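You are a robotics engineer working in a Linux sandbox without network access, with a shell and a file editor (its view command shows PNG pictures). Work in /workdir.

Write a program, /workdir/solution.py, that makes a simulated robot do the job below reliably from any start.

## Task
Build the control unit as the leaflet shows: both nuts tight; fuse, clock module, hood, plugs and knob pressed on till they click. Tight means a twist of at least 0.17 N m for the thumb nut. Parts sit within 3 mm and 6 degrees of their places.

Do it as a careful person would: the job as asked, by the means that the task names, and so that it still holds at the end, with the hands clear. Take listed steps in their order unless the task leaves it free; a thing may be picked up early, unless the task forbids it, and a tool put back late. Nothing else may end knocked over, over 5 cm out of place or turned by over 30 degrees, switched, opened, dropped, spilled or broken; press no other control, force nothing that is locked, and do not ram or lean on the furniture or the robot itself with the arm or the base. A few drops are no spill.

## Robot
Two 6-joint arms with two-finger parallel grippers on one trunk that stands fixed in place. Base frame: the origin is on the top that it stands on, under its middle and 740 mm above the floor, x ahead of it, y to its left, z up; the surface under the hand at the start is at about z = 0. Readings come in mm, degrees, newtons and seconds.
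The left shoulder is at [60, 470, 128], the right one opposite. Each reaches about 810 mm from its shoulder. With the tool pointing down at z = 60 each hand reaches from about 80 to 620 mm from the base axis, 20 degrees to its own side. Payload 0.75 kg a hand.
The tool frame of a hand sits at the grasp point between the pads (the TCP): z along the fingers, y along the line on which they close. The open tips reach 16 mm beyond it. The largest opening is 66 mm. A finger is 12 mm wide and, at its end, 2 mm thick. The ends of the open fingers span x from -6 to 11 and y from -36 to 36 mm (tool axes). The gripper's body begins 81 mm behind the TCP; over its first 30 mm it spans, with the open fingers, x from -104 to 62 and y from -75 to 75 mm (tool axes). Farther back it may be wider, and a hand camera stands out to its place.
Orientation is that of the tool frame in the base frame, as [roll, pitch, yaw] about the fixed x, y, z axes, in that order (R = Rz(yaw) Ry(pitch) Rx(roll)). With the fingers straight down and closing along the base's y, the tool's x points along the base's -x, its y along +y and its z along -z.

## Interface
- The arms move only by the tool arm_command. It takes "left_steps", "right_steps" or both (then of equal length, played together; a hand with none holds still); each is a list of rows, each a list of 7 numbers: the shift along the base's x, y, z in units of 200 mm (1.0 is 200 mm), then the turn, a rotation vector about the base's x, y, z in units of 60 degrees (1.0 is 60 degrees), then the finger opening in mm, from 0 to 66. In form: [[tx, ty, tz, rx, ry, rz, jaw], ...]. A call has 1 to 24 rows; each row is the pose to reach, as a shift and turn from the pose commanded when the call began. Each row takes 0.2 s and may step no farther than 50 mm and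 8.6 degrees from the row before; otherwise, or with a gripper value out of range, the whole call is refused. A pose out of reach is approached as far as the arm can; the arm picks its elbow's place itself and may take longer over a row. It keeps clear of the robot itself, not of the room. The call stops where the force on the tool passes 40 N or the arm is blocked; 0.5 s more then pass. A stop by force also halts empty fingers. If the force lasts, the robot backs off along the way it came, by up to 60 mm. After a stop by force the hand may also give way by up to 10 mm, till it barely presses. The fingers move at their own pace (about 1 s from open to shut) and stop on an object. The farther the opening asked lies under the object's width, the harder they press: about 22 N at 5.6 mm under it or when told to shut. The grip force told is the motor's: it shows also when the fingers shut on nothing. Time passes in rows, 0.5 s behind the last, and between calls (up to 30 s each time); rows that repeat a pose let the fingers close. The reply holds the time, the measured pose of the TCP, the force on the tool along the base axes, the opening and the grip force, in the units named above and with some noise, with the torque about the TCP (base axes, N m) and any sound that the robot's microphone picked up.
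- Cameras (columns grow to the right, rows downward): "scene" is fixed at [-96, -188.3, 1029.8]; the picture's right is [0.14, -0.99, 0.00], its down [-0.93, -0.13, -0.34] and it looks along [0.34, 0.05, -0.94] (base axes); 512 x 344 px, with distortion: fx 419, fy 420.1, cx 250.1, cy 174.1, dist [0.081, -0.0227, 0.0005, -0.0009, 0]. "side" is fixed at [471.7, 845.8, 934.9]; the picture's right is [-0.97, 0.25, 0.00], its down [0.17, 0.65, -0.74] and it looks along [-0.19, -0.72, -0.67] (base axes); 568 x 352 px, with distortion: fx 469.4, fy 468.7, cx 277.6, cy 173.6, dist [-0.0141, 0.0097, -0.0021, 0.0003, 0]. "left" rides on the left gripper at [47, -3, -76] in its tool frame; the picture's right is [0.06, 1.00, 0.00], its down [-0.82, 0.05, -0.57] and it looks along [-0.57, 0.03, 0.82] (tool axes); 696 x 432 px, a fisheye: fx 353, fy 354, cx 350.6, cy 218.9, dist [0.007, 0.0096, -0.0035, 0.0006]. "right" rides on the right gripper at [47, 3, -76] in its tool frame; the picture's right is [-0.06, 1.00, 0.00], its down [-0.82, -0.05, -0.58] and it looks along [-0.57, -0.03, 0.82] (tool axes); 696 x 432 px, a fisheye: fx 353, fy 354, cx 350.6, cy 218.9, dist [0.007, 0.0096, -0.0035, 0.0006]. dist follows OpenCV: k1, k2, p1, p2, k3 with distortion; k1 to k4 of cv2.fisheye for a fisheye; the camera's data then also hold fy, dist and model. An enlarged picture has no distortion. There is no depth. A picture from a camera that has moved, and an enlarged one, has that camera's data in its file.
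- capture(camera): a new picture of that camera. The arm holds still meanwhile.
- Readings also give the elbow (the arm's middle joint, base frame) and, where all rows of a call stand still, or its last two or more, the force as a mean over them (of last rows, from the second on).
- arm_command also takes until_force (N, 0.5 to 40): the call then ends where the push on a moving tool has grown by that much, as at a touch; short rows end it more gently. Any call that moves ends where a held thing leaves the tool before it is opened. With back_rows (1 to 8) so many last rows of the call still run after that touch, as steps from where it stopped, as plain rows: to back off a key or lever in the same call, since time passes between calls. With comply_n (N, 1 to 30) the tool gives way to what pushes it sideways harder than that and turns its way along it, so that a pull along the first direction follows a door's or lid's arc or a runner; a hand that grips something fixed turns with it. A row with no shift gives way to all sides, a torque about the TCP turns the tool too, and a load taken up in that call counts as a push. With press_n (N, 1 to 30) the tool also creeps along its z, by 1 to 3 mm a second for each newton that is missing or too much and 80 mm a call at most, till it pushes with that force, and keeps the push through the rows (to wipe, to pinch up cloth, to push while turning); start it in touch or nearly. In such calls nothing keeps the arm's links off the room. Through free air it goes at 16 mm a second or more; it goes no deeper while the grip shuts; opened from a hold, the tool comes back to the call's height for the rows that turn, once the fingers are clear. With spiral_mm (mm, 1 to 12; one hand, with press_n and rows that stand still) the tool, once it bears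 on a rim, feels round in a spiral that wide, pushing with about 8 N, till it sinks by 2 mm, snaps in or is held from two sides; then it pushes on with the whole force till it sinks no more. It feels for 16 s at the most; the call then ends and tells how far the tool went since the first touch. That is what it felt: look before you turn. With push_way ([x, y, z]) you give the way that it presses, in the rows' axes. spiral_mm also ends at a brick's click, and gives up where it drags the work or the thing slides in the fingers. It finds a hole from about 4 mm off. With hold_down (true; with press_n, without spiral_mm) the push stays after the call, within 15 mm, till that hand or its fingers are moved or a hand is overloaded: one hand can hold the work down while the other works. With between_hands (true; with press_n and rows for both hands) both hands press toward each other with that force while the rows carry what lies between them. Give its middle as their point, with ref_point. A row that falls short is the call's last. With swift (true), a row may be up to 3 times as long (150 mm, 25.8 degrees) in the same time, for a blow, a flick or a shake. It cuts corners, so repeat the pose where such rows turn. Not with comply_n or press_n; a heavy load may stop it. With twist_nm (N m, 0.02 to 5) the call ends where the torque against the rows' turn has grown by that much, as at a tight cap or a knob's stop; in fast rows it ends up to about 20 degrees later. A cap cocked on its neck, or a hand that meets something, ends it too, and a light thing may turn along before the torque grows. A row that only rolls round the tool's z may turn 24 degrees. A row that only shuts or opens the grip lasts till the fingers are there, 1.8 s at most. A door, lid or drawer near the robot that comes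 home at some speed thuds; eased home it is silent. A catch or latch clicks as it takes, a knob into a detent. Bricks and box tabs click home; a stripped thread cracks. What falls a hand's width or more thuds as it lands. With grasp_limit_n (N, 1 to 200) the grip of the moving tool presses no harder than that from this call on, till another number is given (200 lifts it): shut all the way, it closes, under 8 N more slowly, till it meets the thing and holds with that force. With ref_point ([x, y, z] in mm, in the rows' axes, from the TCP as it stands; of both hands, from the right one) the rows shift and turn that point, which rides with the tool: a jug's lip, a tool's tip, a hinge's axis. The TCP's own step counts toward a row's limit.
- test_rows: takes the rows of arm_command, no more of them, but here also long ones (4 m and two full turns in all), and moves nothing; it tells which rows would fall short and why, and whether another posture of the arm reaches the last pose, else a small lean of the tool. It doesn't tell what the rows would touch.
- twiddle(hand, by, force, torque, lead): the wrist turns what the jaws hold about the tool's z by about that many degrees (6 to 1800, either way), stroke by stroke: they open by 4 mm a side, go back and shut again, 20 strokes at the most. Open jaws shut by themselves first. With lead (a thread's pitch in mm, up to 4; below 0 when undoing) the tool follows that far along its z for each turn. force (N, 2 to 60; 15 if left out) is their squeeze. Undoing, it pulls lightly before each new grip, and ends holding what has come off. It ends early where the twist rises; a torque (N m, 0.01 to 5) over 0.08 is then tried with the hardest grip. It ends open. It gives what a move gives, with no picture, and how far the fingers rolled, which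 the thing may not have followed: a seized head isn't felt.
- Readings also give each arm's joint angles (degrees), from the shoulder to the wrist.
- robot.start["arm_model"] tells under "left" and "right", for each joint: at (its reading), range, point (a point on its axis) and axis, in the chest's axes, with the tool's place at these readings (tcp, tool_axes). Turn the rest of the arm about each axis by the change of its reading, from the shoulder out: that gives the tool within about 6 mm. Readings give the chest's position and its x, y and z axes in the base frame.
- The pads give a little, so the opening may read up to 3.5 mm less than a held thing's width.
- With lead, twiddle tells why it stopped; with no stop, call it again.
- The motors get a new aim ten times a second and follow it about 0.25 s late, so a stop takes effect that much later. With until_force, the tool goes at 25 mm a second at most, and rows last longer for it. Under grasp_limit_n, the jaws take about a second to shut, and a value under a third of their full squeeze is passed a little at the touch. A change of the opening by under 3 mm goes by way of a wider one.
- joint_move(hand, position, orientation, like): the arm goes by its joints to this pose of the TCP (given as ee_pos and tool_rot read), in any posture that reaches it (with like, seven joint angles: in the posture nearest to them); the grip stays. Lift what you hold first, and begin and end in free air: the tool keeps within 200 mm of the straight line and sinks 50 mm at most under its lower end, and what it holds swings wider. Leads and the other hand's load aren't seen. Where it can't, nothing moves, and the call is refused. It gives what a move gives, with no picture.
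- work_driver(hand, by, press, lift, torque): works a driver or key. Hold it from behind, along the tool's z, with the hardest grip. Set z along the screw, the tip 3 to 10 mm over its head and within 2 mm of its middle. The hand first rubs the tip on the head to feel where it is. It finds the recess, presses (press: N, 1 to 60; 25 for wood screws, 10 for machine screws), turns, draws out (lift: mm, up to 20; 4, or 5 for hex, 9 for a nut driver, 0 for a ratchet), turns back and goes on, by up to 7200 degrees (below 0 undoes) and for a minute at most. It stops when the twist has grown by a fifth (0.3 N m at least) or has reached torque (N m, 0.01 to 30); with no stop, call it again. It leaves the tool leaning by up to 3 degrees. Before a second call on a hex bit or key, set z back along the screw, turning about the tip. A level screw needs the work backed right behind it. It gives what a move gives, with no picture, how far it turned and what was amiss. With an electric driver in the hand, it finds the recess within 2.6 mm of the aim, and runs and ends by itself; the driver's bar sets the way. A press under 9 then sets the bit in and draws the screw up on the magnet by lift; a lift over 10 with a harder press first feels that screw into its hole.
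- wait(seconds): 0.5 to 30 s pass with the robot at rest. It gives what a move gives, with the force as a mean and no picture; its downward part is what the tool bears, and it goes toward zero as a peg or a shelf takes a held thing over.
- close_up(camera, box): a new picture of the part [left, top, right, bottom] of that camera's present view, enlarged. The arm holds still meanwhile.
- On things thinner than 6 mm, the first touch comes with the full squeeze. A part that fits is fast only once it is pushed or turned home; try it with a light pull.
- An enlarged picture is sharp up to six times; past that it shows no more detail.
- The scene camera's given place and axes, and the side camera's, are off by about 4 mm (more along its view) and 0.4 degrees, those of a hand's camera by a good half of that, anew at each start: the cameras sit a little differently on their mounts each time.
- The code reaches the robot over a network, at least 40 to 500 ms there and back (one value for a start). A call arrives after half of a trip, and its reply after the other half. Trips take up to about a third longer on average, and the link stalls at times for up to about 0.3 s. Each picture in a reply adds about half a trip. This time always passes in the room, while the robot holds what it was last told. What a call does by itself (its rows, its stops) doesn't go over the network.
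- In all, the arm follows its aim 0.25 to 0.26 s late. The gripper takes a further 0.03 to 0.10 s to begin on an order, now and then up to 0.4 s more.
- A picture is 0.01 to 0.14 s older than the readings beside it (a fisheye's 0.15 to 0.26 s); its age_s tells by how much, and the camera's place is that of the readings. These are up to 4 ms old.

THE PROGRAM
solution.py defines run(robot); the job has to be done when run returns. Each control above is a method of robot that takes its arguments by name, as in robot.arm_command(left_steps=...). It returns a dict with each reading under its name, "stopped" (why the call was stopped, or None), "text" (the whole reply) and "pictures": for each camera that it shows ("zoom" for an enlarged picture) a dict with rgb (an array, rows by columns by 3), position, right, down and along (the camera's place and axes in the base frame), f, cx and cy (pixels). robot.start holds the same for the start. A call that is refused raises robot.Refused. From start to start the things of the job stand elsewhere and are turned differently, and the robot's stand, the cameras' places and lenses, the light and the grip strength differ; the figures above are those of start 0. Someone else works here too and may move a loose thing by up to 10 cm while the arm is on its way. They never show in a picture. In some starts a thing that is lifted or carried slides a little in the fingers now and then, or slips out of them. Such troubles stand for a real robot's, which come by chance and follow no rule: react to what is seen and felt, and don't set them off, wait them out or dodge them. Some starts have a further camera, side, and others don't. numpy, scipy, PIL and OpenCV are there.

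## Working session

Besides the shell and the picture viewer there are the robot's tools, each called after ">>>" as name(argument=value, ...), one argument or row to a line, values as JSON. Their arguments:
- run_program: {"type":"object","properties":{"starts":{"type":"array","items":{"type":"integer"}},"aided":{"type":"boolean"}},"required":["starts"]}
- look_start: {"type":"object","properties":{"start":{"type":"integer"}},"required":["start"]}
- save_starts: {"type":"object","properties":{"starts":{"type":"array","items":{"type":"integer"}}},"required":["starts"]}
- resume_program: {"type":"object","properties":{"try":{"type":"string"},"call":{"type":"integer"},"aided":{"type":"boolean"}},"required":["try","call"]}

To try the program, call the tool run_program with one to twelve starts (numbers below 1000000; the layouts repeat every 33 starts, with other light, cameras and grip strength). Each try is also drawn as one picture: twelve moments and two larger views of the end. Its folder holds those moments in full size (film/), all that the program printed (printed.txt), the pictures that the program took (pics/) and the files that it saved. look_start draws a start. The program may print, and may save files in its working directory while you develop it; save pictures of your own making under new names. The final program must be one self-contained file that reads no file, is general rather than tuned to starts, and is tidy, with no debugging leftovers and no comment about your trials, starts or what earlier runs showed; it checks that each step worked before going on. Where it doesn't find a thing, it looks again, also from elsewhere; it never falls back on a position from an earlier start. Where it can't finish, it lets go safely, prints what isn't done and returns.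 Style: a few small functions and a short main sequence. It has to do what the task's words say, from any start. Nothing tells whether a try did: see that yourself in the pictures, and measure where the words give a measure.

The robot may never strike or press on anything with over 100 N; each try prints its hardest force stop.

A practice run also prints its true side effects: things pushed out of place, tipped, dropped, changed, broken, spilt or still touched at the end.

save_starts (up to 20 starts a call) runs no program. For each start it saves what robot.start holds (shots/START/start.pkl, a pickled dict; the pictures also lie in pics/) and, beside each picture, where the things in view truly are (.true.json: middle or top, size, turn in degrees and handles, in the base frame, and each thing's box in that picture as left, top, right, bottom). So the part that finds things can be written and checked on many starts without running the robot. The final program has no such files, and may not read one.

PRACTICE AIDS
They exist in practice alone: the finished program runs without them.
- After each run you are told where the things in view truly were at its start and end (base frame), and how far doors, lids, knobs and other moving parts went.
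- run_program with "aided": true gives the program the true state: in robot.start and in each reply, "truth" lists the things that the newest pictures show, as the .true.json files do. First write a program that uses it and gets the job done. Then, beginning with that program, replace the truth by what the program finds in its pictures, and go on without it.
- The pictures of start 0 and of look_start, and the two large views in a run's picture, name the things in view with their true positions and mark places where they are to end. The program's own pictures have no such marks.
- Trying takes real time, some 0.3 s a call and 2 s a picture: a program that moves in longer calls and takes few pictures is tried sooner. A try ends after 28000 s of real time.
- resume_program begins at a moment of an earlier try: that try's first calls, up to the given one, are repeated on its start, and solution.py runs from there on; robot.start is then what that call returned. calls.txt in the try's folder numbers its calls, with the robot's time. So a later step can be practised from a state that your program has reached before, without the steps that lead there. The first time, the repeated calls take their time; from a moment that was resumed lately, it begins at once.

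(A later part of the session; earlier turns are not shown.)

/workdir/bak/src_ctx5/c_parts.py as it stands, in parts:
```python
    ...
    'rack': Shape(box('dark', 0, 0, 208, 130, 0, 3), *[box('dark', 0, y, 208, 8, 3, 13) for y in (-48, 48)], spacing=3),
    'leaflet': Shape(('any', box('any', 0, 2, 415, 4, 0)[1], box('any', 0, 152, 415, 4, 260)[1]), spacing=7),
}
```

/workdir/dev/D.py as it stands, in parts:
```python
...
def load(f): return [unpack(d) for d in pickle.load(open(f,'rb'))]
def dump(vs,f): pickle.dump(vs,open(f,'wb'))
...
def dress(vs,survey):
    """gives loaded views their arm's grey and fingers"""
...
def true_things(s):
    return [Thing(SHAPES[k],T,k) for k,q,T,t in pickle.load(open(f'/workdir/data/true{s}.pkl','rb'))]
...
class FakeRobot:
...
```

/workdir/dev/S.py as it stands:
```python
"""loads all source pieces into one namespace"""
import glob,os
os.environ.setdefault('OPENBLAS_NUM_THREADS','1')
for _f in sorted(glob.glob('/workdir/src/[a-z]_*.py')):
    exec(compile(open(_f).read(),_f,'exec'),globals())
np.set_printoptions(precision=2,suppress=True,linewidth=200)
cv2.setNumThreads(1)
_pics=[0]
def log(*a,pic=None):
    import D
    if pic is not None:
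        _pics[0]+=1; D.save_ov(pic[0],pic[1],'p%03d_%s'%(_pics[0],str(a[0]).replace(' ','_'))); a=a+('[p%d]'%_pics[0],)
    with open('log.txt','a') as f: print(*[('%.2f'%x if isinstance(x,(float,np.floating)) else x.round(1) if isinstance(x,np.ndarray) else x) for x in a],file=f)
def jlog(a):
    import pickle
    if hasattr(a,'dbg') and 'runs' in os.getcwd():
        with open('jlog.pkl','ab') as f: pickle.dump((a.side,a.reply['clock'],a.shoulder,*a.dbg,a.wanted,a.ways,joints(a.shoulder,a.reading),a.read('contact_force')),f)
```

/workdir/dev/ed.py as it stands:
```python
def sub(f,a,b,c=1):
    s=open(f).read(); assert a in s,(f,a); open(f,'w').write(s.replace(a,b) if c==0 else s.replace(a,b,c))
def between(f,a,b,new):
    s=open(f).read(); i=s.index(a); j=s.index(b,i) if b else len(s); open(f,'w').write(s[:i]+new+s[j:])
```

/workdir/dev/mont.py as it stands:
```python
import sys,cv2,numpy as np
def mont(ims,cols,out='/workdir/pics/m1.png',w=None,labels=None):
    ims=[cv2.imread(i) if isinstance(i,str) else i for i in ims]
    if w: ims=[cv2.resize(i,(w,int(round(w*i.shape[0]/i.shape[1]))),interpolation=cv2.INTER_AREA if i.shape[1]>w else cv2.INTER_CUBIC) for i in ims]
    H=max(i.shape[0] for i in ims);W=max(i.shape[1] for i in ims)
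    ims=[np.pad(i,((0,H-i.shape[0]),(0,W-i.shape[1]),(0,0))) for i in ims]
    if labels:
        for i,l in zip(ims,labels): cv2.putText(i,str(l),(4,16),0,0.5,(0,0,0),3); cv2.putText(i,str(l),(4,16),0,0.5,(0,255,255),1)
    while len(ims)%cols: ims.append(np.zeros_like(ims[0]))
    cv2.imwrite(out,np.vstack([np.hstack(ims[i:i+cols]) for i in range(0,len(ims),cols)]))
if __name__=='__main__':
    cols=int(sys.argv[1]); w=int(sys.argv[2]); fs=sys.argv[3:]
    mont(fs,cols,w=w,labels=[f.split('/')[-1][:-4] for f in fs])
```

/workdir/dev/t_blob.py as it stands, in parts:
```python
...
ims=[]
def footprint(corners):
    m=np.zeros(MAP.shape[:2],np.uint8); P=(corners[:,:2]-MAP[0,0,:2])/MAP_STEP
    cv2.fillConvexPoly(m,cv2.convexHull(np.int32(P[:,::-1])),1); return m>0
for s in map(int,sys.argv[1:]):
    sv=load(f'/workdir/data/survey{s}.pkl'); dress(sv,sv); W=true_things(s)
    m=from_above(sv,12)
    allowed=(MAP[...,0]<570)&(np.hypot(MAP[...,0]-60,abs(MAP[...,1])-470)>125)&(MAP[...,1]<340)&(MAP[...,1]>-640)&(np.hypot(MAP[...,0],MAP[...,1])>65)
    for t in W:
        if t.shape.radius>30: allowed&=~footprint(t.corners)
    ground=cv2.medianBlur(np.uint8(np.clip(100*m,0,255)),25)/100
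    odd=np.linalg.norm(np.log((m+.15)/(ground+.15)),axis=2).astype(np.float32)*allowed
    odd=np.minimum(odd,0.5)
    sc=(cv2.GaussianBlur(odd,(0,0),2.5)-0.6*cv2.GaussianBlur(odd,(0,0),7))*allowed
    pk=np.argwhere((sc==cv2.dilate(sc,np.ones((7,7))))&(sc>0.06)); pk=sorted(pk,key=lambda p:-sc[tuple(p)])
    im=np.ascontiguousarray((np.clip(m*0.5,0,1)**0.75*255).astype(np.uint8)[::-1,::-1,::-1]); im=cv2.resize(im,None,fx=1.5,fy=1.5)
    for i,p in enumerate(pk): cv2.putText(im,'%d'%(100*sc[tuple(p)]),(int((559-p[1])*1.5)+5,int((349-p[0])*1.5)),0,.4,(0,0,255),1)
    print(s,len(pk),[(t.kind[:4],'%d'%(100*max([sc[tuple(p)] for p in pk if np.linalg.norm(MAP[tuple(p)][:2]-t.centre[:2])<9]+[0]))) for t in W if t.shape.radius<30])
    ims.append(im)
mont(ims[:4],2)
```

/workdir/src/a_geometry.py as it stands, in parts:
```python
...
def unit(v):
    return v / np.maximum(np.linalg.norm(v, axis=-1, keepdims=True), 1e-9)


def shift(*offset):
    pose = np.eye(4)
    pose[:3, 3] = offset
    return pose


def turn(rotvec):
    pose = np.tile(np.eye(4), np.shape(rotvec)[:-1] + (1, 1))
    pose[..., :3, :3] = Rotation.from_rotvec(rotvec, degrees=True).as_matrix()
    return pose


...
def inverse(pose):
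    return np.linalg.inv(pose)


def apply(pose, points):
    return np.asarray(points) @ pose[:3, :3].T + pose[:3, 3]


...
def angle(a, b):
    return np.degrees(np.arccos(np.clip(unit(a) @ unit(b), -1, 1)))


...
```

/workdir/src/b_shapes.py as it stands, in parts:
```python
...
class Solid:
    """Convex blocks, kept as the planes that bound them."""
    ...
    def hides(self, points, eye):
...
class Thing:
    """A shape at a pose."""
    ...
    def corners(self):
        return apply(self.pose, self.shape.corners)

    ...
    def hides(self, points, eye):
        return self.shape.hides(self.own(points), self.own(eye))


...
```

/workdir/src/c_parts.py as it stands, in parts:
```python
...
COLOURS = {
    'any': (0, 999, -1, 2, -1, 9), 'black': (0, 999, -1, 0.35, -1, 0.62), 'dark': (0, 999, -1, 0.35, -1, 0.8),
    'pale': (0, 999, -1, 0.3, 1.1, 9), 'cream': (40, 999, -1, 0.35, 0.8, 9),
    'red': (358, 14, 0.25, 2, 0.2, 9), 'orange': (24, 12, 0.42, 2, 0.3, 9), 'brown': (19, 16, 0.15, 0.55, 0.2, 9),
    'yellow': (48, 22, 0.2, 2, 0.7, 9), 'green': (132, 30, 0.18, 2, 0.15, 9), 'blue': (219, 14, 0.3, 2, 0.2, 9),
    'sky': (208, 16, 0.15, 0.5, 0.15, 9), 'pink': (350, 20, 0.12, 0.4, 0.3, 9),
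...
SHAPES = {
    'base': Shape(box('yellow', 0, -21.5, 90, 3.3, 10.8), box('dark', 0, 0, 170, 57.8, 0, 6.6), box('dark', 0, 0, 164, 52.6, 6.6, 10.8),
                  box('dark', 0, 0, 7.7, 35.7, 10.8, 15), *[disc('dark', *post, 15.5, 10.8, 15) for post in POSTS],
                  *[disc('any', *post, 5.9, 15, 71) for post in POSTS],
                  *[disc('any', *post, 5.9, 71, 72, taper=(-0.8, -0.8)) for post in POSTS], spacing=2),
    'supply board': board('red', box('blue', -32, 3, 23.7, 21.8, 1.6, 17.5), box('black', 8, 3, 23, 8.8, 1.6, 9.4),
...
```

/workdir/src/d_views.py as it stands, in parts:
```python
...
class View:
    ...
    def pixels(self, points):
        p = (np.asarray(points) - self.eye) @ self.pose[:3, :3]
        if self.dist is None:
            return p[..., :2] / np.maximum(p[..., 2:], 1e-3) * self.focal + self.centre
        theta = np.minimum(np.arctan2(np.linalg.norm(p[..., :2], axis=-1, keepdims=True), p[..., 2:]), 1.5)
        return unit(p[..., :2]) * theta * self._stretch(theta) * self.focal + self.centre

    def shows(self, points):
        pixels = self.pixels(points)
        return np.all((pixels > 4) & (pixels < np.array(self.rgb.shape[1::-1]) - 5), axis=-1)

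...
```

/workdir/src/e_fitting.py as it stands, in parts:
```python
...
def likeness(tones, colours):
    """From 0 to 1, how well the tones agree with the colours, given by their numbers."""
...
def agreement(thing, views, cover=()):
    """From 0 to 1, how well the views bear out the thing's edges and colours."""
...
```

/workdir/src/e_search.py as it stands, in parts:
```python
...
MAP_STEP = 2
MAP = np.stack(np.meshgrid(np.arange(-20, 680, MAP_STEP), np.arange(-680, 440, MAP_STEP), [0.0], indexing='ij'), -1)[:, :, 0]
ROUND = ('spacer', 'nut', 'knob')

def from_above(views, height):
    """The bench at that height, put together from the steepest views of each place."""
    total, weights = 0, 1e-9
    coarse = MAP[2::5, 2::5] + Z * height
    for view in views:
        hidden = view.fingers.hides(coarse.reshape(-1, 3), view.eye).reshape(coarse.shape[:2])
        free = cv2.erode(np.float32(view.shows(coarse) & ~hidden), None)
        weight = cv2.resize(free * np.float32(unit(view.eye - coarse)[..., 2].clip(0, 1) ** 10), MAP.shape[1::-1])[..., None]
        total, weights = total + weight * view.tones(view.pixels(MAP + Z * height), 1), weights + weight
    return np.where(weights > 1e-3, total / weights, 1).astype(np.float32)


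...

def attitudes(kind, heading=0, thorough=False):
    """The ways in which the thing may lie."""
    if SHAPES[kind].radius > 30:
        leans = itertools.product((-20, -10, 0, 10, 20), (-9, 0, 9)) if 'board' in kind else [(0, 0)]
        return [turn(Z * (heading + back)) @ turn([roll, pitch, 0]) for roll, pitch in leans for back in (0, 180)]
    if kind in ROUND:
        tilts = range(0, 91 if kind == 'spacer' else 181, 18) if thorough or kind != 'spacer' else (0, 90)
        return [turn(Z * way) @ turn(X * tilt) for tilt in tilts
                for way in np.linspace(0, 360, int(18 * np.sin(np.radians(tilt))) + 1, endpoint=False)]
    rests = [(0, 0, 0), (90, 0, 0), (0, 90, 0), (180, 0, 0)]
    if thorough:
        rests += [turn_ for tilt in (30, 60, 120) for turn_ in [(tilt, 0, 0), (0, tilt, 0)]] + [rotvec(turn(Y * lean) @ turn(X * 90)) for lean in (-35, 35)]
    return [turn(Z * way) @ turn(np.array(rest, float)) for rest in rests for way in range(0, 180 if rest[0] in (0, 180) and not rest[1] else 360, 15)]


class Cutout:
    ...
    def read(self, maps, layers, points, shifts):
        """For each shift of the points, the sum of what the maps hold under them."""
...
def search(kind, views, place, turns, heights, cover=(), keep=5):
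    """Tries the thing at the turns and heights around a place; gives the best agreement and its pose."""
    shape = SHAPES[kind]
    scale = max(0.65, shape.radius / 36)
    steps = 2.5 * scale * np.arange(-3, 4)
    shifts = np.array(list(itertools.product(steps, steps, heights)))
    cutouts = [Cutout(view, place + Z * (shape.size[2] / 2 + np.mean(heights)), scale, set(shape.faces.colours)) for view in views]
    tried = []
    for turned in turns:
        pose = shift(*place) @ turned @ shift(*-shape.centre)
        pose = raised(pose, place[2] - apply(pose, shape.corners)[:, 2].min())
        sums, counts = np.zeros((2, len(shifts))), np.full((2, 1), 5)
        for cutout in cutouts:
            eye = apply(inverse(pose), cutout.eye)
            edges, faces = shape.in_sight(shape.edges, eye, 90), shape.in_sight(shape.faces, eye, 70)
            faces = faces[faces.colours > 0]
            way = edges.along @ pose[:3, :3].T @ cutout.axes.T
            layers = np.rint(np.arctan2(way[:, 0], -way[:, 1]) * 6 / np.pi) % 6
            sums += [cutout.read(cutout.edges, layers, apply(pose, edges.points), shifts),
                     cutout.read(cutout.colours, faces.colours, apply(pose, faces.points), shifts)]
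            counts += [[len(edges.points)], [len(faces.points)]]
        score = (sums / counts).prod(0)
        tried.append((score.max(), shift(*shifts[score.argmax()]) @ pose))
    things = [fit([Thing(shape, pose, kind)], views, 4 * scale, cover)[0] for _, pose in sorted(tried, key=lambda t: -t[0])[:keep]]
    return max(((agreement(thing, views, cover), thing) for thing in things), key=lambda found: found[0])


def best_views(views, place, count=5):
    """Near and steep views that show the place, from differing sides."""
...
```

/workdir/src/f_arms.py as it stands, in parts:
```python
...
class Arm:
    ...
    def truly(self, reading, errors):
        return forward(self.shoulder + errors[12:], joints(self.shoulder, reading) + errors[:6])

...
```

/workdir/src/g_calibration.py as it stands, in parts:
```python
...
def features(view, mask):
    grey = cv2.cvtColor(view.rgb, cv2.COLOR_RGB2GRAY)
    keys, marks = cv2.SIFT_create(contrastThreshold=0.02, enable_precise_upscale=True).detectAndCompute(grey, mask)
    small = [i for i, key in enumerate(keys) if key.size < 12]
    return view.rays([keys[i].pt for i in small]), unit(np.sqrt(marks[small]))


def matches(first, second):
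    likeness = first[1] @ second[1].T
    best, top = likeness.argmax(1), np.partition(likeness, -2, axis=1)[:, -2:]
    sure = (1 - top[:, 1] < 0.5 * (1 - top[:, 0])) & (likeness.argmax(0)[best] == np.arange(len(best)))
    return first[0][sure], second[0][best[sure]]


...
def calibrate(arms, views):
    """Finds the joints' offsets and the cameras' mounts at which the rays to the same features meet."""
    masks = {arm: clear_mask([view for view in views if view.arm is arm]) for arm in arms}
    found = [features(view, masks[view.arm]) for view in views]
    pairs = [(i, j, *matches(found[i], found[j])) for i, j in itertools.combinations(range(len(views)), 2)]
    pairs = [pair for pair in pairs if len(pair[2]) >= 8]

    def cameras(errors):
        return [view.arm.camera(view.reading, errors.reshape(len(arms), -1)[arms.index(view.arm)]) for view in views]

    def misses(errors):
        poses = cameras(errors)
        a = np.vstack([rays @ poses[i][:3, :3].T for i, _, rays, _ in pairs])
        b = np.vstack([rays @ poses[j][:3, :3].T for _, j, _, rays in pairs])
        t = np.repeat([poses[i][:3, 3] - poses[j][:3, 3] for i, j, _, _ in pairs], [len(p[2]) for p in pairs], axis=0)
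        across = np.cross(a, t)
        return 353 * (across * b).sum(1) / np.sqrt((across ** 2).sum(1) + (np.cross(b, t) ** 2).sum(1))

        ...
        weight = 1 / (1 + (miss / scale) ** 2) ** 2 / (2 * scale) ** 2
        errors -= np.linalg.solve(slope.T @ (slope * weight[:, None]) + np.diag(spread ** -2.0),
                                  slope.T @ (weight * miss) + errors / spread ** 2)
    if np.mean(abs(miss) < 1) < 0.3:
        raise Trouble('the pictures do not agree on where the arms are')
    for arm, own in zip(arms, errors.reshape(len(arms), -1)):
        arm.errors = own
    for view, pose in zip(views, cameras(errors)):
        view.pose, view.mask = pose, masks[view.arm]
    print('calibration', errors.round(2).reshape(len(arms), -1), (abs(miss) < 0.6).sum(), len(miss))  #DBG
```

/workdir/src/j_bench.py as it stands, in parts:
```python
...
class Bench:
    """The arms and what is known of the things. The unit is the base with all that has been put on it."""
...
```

View /workdir/pics/m1.png

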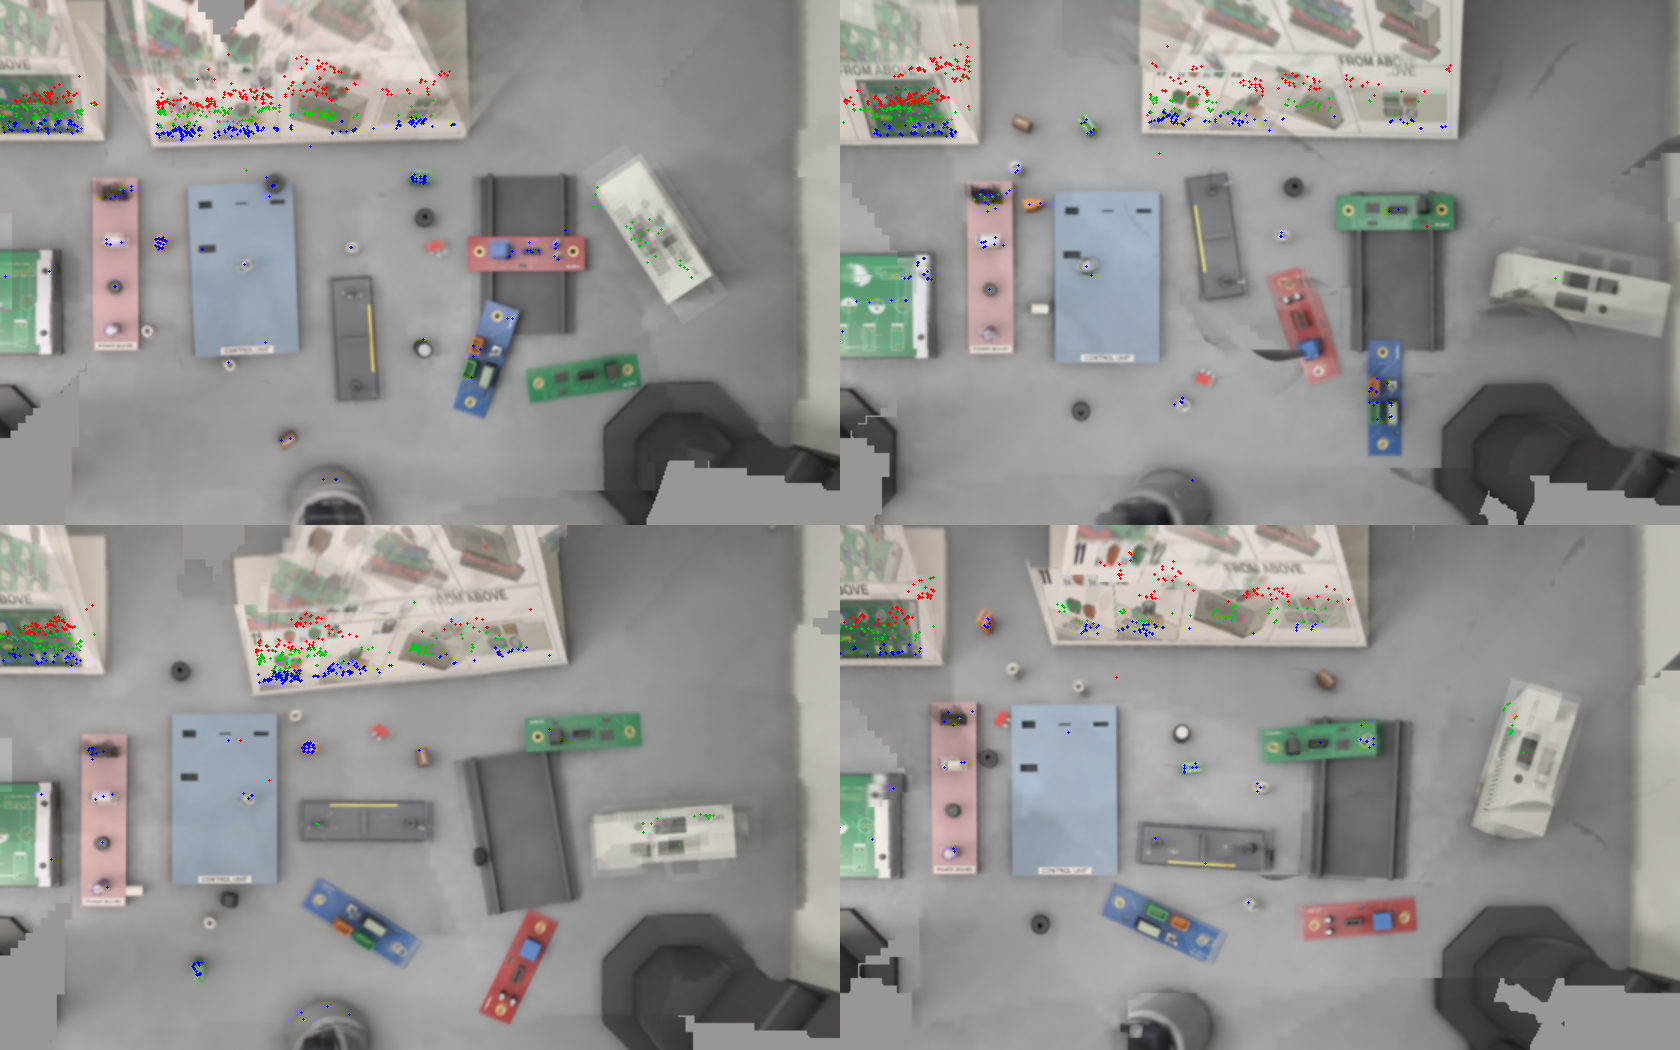

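```bash
cd /workdir; python3 - <<'EOF'
import sys; sys.path.insert(0,'dev')
from ed import *
f='src/e_search.py'
between(f,"def from_above(","def attitudes(",'''def footprint(corners):
    """The cells of the map under the corners' outline."""
    outline = cv2.convexHull(np.int32(np.rint((corners[:, :2] - MAP[0, 0, :2]) / MAP_STEP)[:, ::-1]))
    return cv2.fillConvexPoly(np.zeros(MAP.shape[:2], np.uint8), outline, 1) > 0


def from_above(views, height, cover=()):
    """The bench at that height, put together from the steepest views of each place."""
    total, weights = 0, 1e-9
    coarse = MAP[2::5, 2::5] + Z * height
    for view in views:
        hidden = np.any([thing.hides(coarse.reshape(-1, 3), view.eye) for thing in [view.fingers, *cover]], axis=0)
        free = cv2.erode(np.float32(view.shows(coarse) & ~hidden.reshape(coarse.shape[:2])), None)
        weight = cv2.resize(free * np.float32(unit(view.eye - coarse)[..., 2].clip(0, 1) ** 10), MAP.shape[1::-1])[..., None]
        total, weights = total + weight * view.tones(view.pixels(MAP + Z * height), 1), weights + weight
    return np.where(weights > 1e-3, total / weights, 1).astype(np.float32)


def patches(kind, maps, allowed):
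    """Places and headings where a map shows a patch like the thing's first block, the likeliest first."""
    colour, outline, _ = SHAPES[kind].blocks[0]
    small = SHAPES[kind].radius < 30
    half = np.full(2, 0.4 * np.sort(SHAPES[kind].size)[1:].mean()) if small else np.ptp(outline, axis=0)[:2] / 2
    reach = int((np.hypot(*half) + 16) / MAP_STEP)
    cells = MAP_STEP * np.stack(np.mgrid[-reach:reach + 1, -reach:reach + 1], -1)
    headings, scores = [0] if small else range(0, 180, 3), []
    for tones in maps:
        if kind in ROUND:
            value = tones.min(2) if kind == 'spacer' else tones.max(2)
            contrast = np.log(value + 0.1) - np.log(cv2.medianBlur(np.uint8(np.clip(100 * value, 0, 255)), 25) / 100 + 0.1)
            likely = np.float32(np.clip({'spacer': 3 * contrast, 'nut': -2 * contrast, 'knob': 2.5 * abs(contrast)}[kind], 0, 1))
        else:
            likely = likeness(tones, list(COLOURS).index('pale' if colour == 'cream' else colour))
        for heading in headings:
            outside = np.linalg.norm(cells, axis=2) - half[0] if small else (abs(cells @ turn(Z * heading)[:2, :2]) - half).max(2)
            inner, ring = outside < 0, (outside > 6) & (outside < 12)
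            scores.append(cv2.filter2D(likely * allowed, -1, np.float32(inner / inner.sum() - 0.7 * ring / ring.sum())))
    score, best = np.max(scores, axis=0), np.argmax(scores, axis=0) % len(headings)
    peaks = np.argwhere((score == cv2.dilate(score, np.ones((11, 11) if small else (25, 25)))) & (score > 0.06))
    return [(MAP[i, j], headings[best[i, j]]) for i, j in sorted(peaks, key=lambda p: -score[tuple(p)])]


''')
sub(f,"""        pose = shift(*place) @ turned @ shift(*-shape.centre)
""","""        pose = shift(*place) @ turned @ shift(*-anchor)
""")
sub(f,"""    scale = max(0.65, shape.radius / 36)
""","""    scale = max(0.65, shape.radius / 36)
    anchor = shape.centre if shape.radius < 30 else shape.blocks[0][2].mean(0)
""")
f='src/g_calibration.py'
sub(f,'''    """Finds the joints' offsets and the cameras' mounts at which the rays to the same features meet."""''',
'''    """Finds the joints' offsets and the cameras' mounts at which the rays to the same features meet; gives where they do."""''')
sub(f,'''    def misses(errors):
        poses = cameras(errors)
        a = np.vstack([rays @ poses[i][:3, :3].T for i, _, rays, _ in pairs])
        b = np.vstack([rays @ poses[j][:3, :3].T for _, j, _, rays in pairs])
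        t = np.repeat([poses[i][:3, 3] - poses[j][:3, 3] for i, j, _, _ in pairs], [len(p[2]) for p in pairs], axis=0)
''','''    def sights(errors):
        poses = cameras(errors)
        a = np.vstack([rays @ poses[i][:3, :3].T for i, _, rays, _ in pairs])
        b = np.vstack([rays @ poses[j][:3, :3].T for _, j, _, rays in pairs])
        eyes = np.repeat([[poses[i][:3, 3], poses[j][:3, 3]] for i, j, _, _ in pairs], [len(p[2]) for p in pairs], axis=0)
        return a, b, eyes[:, 0], eyes[:, 1] - eyes[:, 0]

    def misses(errors):
        a, b, _, t = sights(errors)
''')
sub(f,'''        view.pose, view.mask = pose, masks[view.arm]
''','''        view.pose, view.mask = pose, masks[view.arm]
        view.fingers = view.fingers.at(view.arm.truly(view.reading, view.arm.errors))
''')
open(f,'a').write('''    a, b, eye, t = sights(errors)
    normal = np.cross(a, b)
    depth = (np.cross(t, b) * normal).sum(1) / (normal ** 2).sum(1)
    return (eye + depth[:, None] * a)[(abs(miss) < 0.7) & (np.linalg.norm(normal, axis=1) > 0.15) & (depth > 0)]


def bench_grey(views):
    """The colour that the bench has in these views."""
    grid, colours = MAP[35:235:4, 90:490:4].reshape(-1, 3), []
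    for view in views:
        columns, rows = view.pixels(grid[view.shows(grid) & (unit(view.eye - grid)[:, 2] > 0.62)]).astype(int).T
        colours.append(view.rgb[rows, columns][view.mask[rows, columns] > 0])
    return np.median(np.vstack(colours), axis=0)
''')
f='src/c_parts.py'
sub(f,"}\n","}\n") 
s=open(f).read()
if "'leaflet'" not in s:
    i=s.rindex("}\n"); s=s[:i]+"""    'leaflet': Solid([('any', box('any', 0, 0, 8, 425, 0)[1], box('any', 150, 0, 8, 425, 260)[1])]),
"""+s[i:]; open(f,'w').write(s)
open('src/h_survey.py','a').write('''

def leaflets(points):
    """The two sheets that lean back behind the work, side by side, from the features seen on them."""
    points = points[(points[:, 0] > 460) & (points[:, 2] > 20)]
    tall = np.sort(points[points[:, 2] > 85, 1])
    between = tall[2:-2][np.diff(tall[2:-2]).argmax():][:2].mean()
    for side in (-1, 1):
        x, y, z = points[side * (points[:, 1] - between) > 0].T
        feet = np.c_[x - z * np.tan(np.radians(30)), y, 0 * z]
        poses = [shift(*foot) @ turn(Z * heading) for foot in feet[::len(feet) // 30 + 1] for heading in range(-15, 16)]
        pose = max(poses, key=lambda pose: (abs(apply(inverse(pose), feet)[:, 0]) < 3).sum())
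        across, along, _ = apply(inverse(pose), feet).T
        yield Thing(SHAPES['leaflet'], pose @ shift(0, side * (np.sort(side * along[abs(across) < 3])[1] + 200), 0), 'leaflet')


def take_stock(views, wanted, known, floor):
    """Finds the wanted kinds of things among those already known; the large ones are listed before the small."""
    maps = functools.cache(lambda height: from_above(views, floor + height, [thing for thing in known if thing.shape.size[2] > 75]))
    known, found = list(known), []
    for kind in dict.fromkeys(wanted):
        small, allowed = SHAPES[kind].radius < 30, (MAP[..., 1] > -SIDE_LIMIT) & (MAP[..., 1] < 340)
        for thing in known + [thing for _, thing in found]:
            for _, *outlines in thing.shape.blocks[thing.kind in FURNITURE:] if thing.kind != 'rack' and (thing in known or thing.shape.radius > 30) else []:
                allowed &= ~footprint(apply(thing.pose, np.vstack(outlines)))
        heights = (12, 23, 35) if small else [70 if kind == 'hood' else 12]
        rests = np.arange(0, 17, 2.0) if small or 'board' in kind else [0.0]
        tried = []
        for place, heading in patches(kind, map(maps, heights), allowed)[:wanted.count(kind) + (4 if kind in ROUND else 1)]:
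            near = best_views(views, place + Z * heights[0])
            if len(near) > 1:
                tried.append(search(kind, near, place + Z * floor, attitudes(kind, heading), rests, known, keep=3))
        found += tried
        if not small and tried:
            known.append(max(tried, key=lambda pair: pair[0])[1])
            found = [pair for pair in found if pair not in tried]
    for score, thing in sorted(found, key=lambda pair: -pair[0]):
        apart = all(np.linalg.norm(thing.centre - other.centre) > 12 for other in known)
        ok = apart and score > 0.15 and [other.kind for other in known].count(thing.kind) < wanted.count(thing.kind)
        thing.dbg = (score, ok)  #DBG
        if ok:
            known.append(thing)
    take_stock.found = found  #DBG
    return known
''')
sub('src/c_parts.py',"POSTS = ","FURNITURE = ('tray', 'foam', 'rack')\nPOSTS = ")
EOF
cat > dev/t_inv.py <<'EOF'
import sys; sys.path[:0]=['/workdir/dev']
from D import *
import S
def cloud(s,sv):
    f=f'/workdir/data/cloud{s}.pkl'
    if os.path.exists(f): return pickle.load(open(f,'rb'))
    found=[features(v,v.mask) for v in sv]; P=[]
    for i,j in itertools.combinations(range(len(sv)),2):
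        a,b=matches(found[i],found[j])
        if len(a)<8: continue
        a=a@sv[i].pose[:3,:3].T; b=b@sv[j].pose[:3,:3].T; n=np.cross(a,b); t=sv[j].eye-sv[i].eye
        depth=(np.cross(t,b)*n).sum(1)/(n*n).sum(1); ok=(abs(unit(n)@t)<0.7)&(np.linalg.norm(n,axis=1)>0.15)&(depth>0)
        P.append((sv[i].eye+depth[:,None]*a)[ok])
    P=np.vstack(P); dump(P,f); return P
WANT=['hood','tray','foam','supply board','logic board','display board','base','rack','fuse','green plug','orange plug','clock module','knob','nut','nut',*['spacer']*4]
for s in map(int,sys.argv[1:]):
    sv=load(f'/workdir/data/survey{s}.pkl'); dress(sv,sv); W=true_things(s); P=cloud(s,sv); t0=time.time()
    B=Bench(FakeRobot(s)); L=list(leaflets(P)); K=take_stock(sv,WANT,B.furniture+L,0); txt=[]
    for t in K:
        if t.kind in('','leaflet'): continue
        m=[w for w in W if w.kind==t.kind]; sc=agreement(t,best_views(sv,t.centre),K) if t.shape.radius>30 else t.dbg[0]
        if not m: txt.append('%s?%.2f'%(t.kind[:4],sc)); continue
        w=min(m,key=lambda w:np.linalg.norm(w.centre-t.centre)); d=np.linalg.norm(w.centre-t.centre); a=angle(w.pose[:3,2],t.pose[:3,2])
        if t.kind=='spacer': a=min(a,180-a)
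        if t.kind not in ROUND: b=angle(w.pose[:3,0],t.pose[:3,0]); a=max(a,b if t.shape.radius>30 else min(b,180-b))
        txt.append('%s%.2f'%(t.kind[:4],sc)+('' if d<3 and a<12 else '[OFF %.0fmm %.0fdeg]'%(d,a)))
    miss=[k for k in set(WANT) if [t.kind for t in K].count(k)<WANT.count(k)]
    rej=max([(round(q,2),t.kind) for q,t in take_stock.found if not t.dbg[1] and all(np.linalg.norm(t.centre-w.centre)>12 for w in W)]+[(0,'')])
    print(s,'%.0fs'%(time.time()-t0),' '.join(txt),'MISSING'*bool(miss),miss or '','rej',rej,flush=True)
    dump([(t.kind,t.pose) for t in K if t.kind],f'/workdir/data/found{s}.pkl')
EOF
(python3 dev/t_inv.py 4 5 0 1 2 3 6 >/tmp/o1 2>&1 & python3 dev/t_inv.py 7 11 17 9 10 14 16 > /tmp/o2 2>&1; wait); cat /tmp/o1 /tmp/o2 | sed 's/np.float64//g'
```

```text
4 76s hood0.50 tray?0.50 foam?0.51 supp0.53 logi0.52 disp0.41 base0.31 rack?0.17 fuse0.63 spac0.62 nut0.59 nut0.58 spac0.46[OFF 287mm 83deg] gree0.41 cloc0.40 knob0.34[OFF 157mm 115deg] oran0.32 spac0.28[OFF 270mm 77deg] spac0.16[OFF 366mm 87deg]   rej ((0.44), 'spacer')
5 59s hood0.45 tray?0.45 foam?0.46 supp0.54 logi0.46 disp0.41 base0.28 rack?0.49 cloc0.64 nut0.63 spac0.54 nut0.53 spac0.48[OFF 161mm 80deg] spac0.46[OFF 221mm 84deg] oran0.44 fuse0.41 spac0.41[OFF 166mm 89deg] gree0.17[OFF 461mm 95deg] MISSING ['knob'] rej ((0.3), 'spacer')
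0 80s hood0.68 tray?0.42 foam?0.47 supp0.50 logi0.62 disp0.49 base0.30 rack?0.56 nut0.72[OFF 124mm 86deg] fuse0.62 cloc0.60 nut0.59 spac0.49 spac0.48 gree0.42 spac0.42 spac0.41[OFF 396mm 79deg] knob0.40[OFF 297mm 173deg] oran0.21[OFF 6mm 175deg]   rej ((0.36), 'spacer')
1 84s hood0.57 tray?0.35 foam?0.51 supp0.62 logi0.59 disp0.39 base0.43 rack?0.07 cloc0.71 fuse0.63 nut0.56[OFF 195mm 75deg] spac0.56 nut0.54 spac0.50[OFF 228mm 68deg] spac0.47 spac0.46[OFF 261mm 85deg] gree0.44 oran0.37[OFF 6mm 179deg] knob0.25[OFF 303mm 167deg]   rej ((0.42), 'nut')
2 66s hood0.59 tray?0.42 foam?0.48 supp0.55 logi0.56 disp0.29 base0.34 rack?0.55 spac0.56 fuse0.55 nut0.53 cloc0.48 nut0.48[OFF 1mm 15deg] spac0.47 knob0.42[OFF 529mm 40deg] gree0.40[OFF 4mm 178deg] spac0.32[OFF 236mm 81deg] spac0.27[OFF 101mm 9deg] oran0.23[OFF 10mm 178deg]   rej ((0.46), 'nut')
3 65s hood0.46 tray?0.39 foam?0.50 supp0.49 logi0.52 disp0.39 base0.30 rack?0.53 nut0.65[OFF 155mm 75deg] nut0.60[OFF 98mm 68deg] spac0.59 cloc0.52 knob0.48[OFF 322mm 148deg] fuse0.46[OFF 0mm 16deg] spac0.42 spac0.40[OFF 72mm 76deg] gree0.40 spac0.38[OFF 210mm 83deg] oran0.22[OFF 7mm 174deg]   rej ((0.27), 'knob')
6 64s hood0.15[OFF 789mm 65deg] tray?0.39 foam?0.02 supp0.38 logi0.53 disp0.41 base0.31 rack?0.52 fuse0.60 cloc0.57 spac0.54 spac0.42[OFF 147mm 82deg] knob0.40[OFF 337mm 112deg] nut0.39[OFF 2mm 16deg] spac0.39[OFF 346mm 82deg] gree0.37 nut0.30[OFF 6mm 19deg] oran0.29[OFF 4mm 174deg] spac0.23[OFF 290mm 88deg]   rej ((0.37), 'knob')
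7 80s hood0.46 tray?0.42 foam?0.51 supp0.58 logi0.50 disp0.39 base0.33 rack?0.48 spac0.68 nut0.67[OFF 145mm 74deg] cloc0.57 nut0.57 spac0.56 knob0.50 fuse0.46[OFF 3mm 19deg] spac0.44[OFF 357mm 78deg] gree0.41 oran0.31[OFF 4mm 169deg] spac0.28[OFF 391mm 89deg]   rej ((0.44), 'nut')
11 64s hood0.10[OFF 308mm 23deg] tray?0.48 foam?0.55 supp0.60 logi0.61 disp0.50 base0.27 rack?0.56 fuse0.68 cloc0.66 nut0.59 nut0.58[OFF 4mm 174deg] oran0.43 gree0.39[OFF 6mm 179deg] spac0.32[OFF 213mm 83deg] spac0.27[OFF 299mm 77deg] spac0.22[OFF 127mm 86deg] spac0.22[OFF 353mm 89deg] MISSING ['knob'] rej ((0.34), 'nut')
17 77s hood0.48 tray?0.52 foam?0.48 supp0.51 logi0.40 disp0.50 base0.32 rack?0.57 fuse0.67 cloc0.61 nut0.53 spac0.43 spac0.40 spac0.38[OFF 277mm 90deg] gree0.37 nut0.35 oran0.32 spac0.23[OFF 322mm 84deg] knob0.20[OFF 187mm 123deg]   rej ((0.27), 'green plug')
9 88s hood0.17[OFF 785mm 93deg] tray?0.50 foam?0.01 supp0.59 logi0.57 disp0.53 base0.29 rack?0.59 nut0.63[OFF 63mm 74deg] cloc0.59 fuse0.59 spac0.50[OFF 76mm 79deg] spac0.49 nut0.49 gree0.39 oran0.36[OFF 3mm 172deg] spac0.35[OFF 343mm 86deg] spac0.27[OFF 95mm 7deg] knob0.27[OFF 221mm 166deg]   rej ((0.41), 'fuse')
10 64s hood0.53 tray?0.29 foam?0.44 supp0.51 logi0.36 disp0.26 base0.30 rack?0.05 nut0.68[OFF 167mm 77deg] cloc0.59 nut0.55 fuse0.52 knob0.45[OFF 342mm 88deg] spac0.40[OFF 304mm 82deg] spac0.38[OFF 144mm 75deg] spac0.37 spac0.36 gree0.32 oran0.30[OFF 9mm 179deg]   rej ((0.41), 'nut')
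14 59s hood0.62 tray?0.39 foam?0.46 supp0.52 logi0.56 disp0.51 base0.32 rack?0.47 nut0.70[OFF 97mm 76deg] spac0.61 fuse0.59 spac0.58 nut0.57 cloc0.53 gree0.38[OFF 3mm 179deg] oran0.34[OFF 5mm 175deg] spac0.32[OFF 205mm 81deg] knob0.27[OFF 211mm 116deg] spac0.23[OFF 193mm 85deg]   rej ((0.38), 'nut')
16 60s hood0.58 tray?0.40 foam?0.46 supp0.56 logi0.61 disp0.52 base0.29 rack?0.54 nut0.75[OFF 222mm 87deg] cloc0.64 nut0.55[OFF 2mm 27deg] fuse0.53 knob0.44[OFF 394mm 81deg] gree0.40[OFF 5mm 177deg] spac0.40[OFF 343mm 78deg] spac0.36[OFF 225mm 77deg] oran0.34[OFF 2mm 169deg] spac0.23[OFF 117mm 3deg] MISSING ['spacer'] rej ((0.34), 'nut')
```

```bash
cd /workdir; cat > dev/t_show.py <<'EOF'
import sys; sys.path[:0]=['/workdir/dev']
from D import *
from mont import mont
ims=[]
for s in map(int,sys.argv[1:]):
    sv=load(f'/workdir/data/survey{s}.pkl'); dress(sv,sv)
    m=from_above(sv,12); im=np.ascontiguousarray((np.clip(m*0.5,0,1)**0.75*255).astype(np.uint8)[::-1,::-1,::-1]); im=cv2.resize(im,None,fx=1.5,fy=1.5)
    for k,T in pickle.load(open(f'/workdir/data/found{s}.pkl','rb')):
        c=Thing(SHAPES[k],T).corners; P=np.int32(np.c_[(438-c[:,1])*.75,(678-c[:,0])*.75]); cv2.polylines(im,[cv2.convexHull(P)],True,(255,0,255),1)
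        if SHAPES[k].radius<30: cv2.putText(im,k[:2],tuple(map(int,P.max(0))),0,.4,(0,0,255),1)
    ims.append(im)
mont(ims,2,labels=sys.argv[1:])
EOF
python3 dev/t_show.py 0 6 10 11
```

```text
(no output)
```

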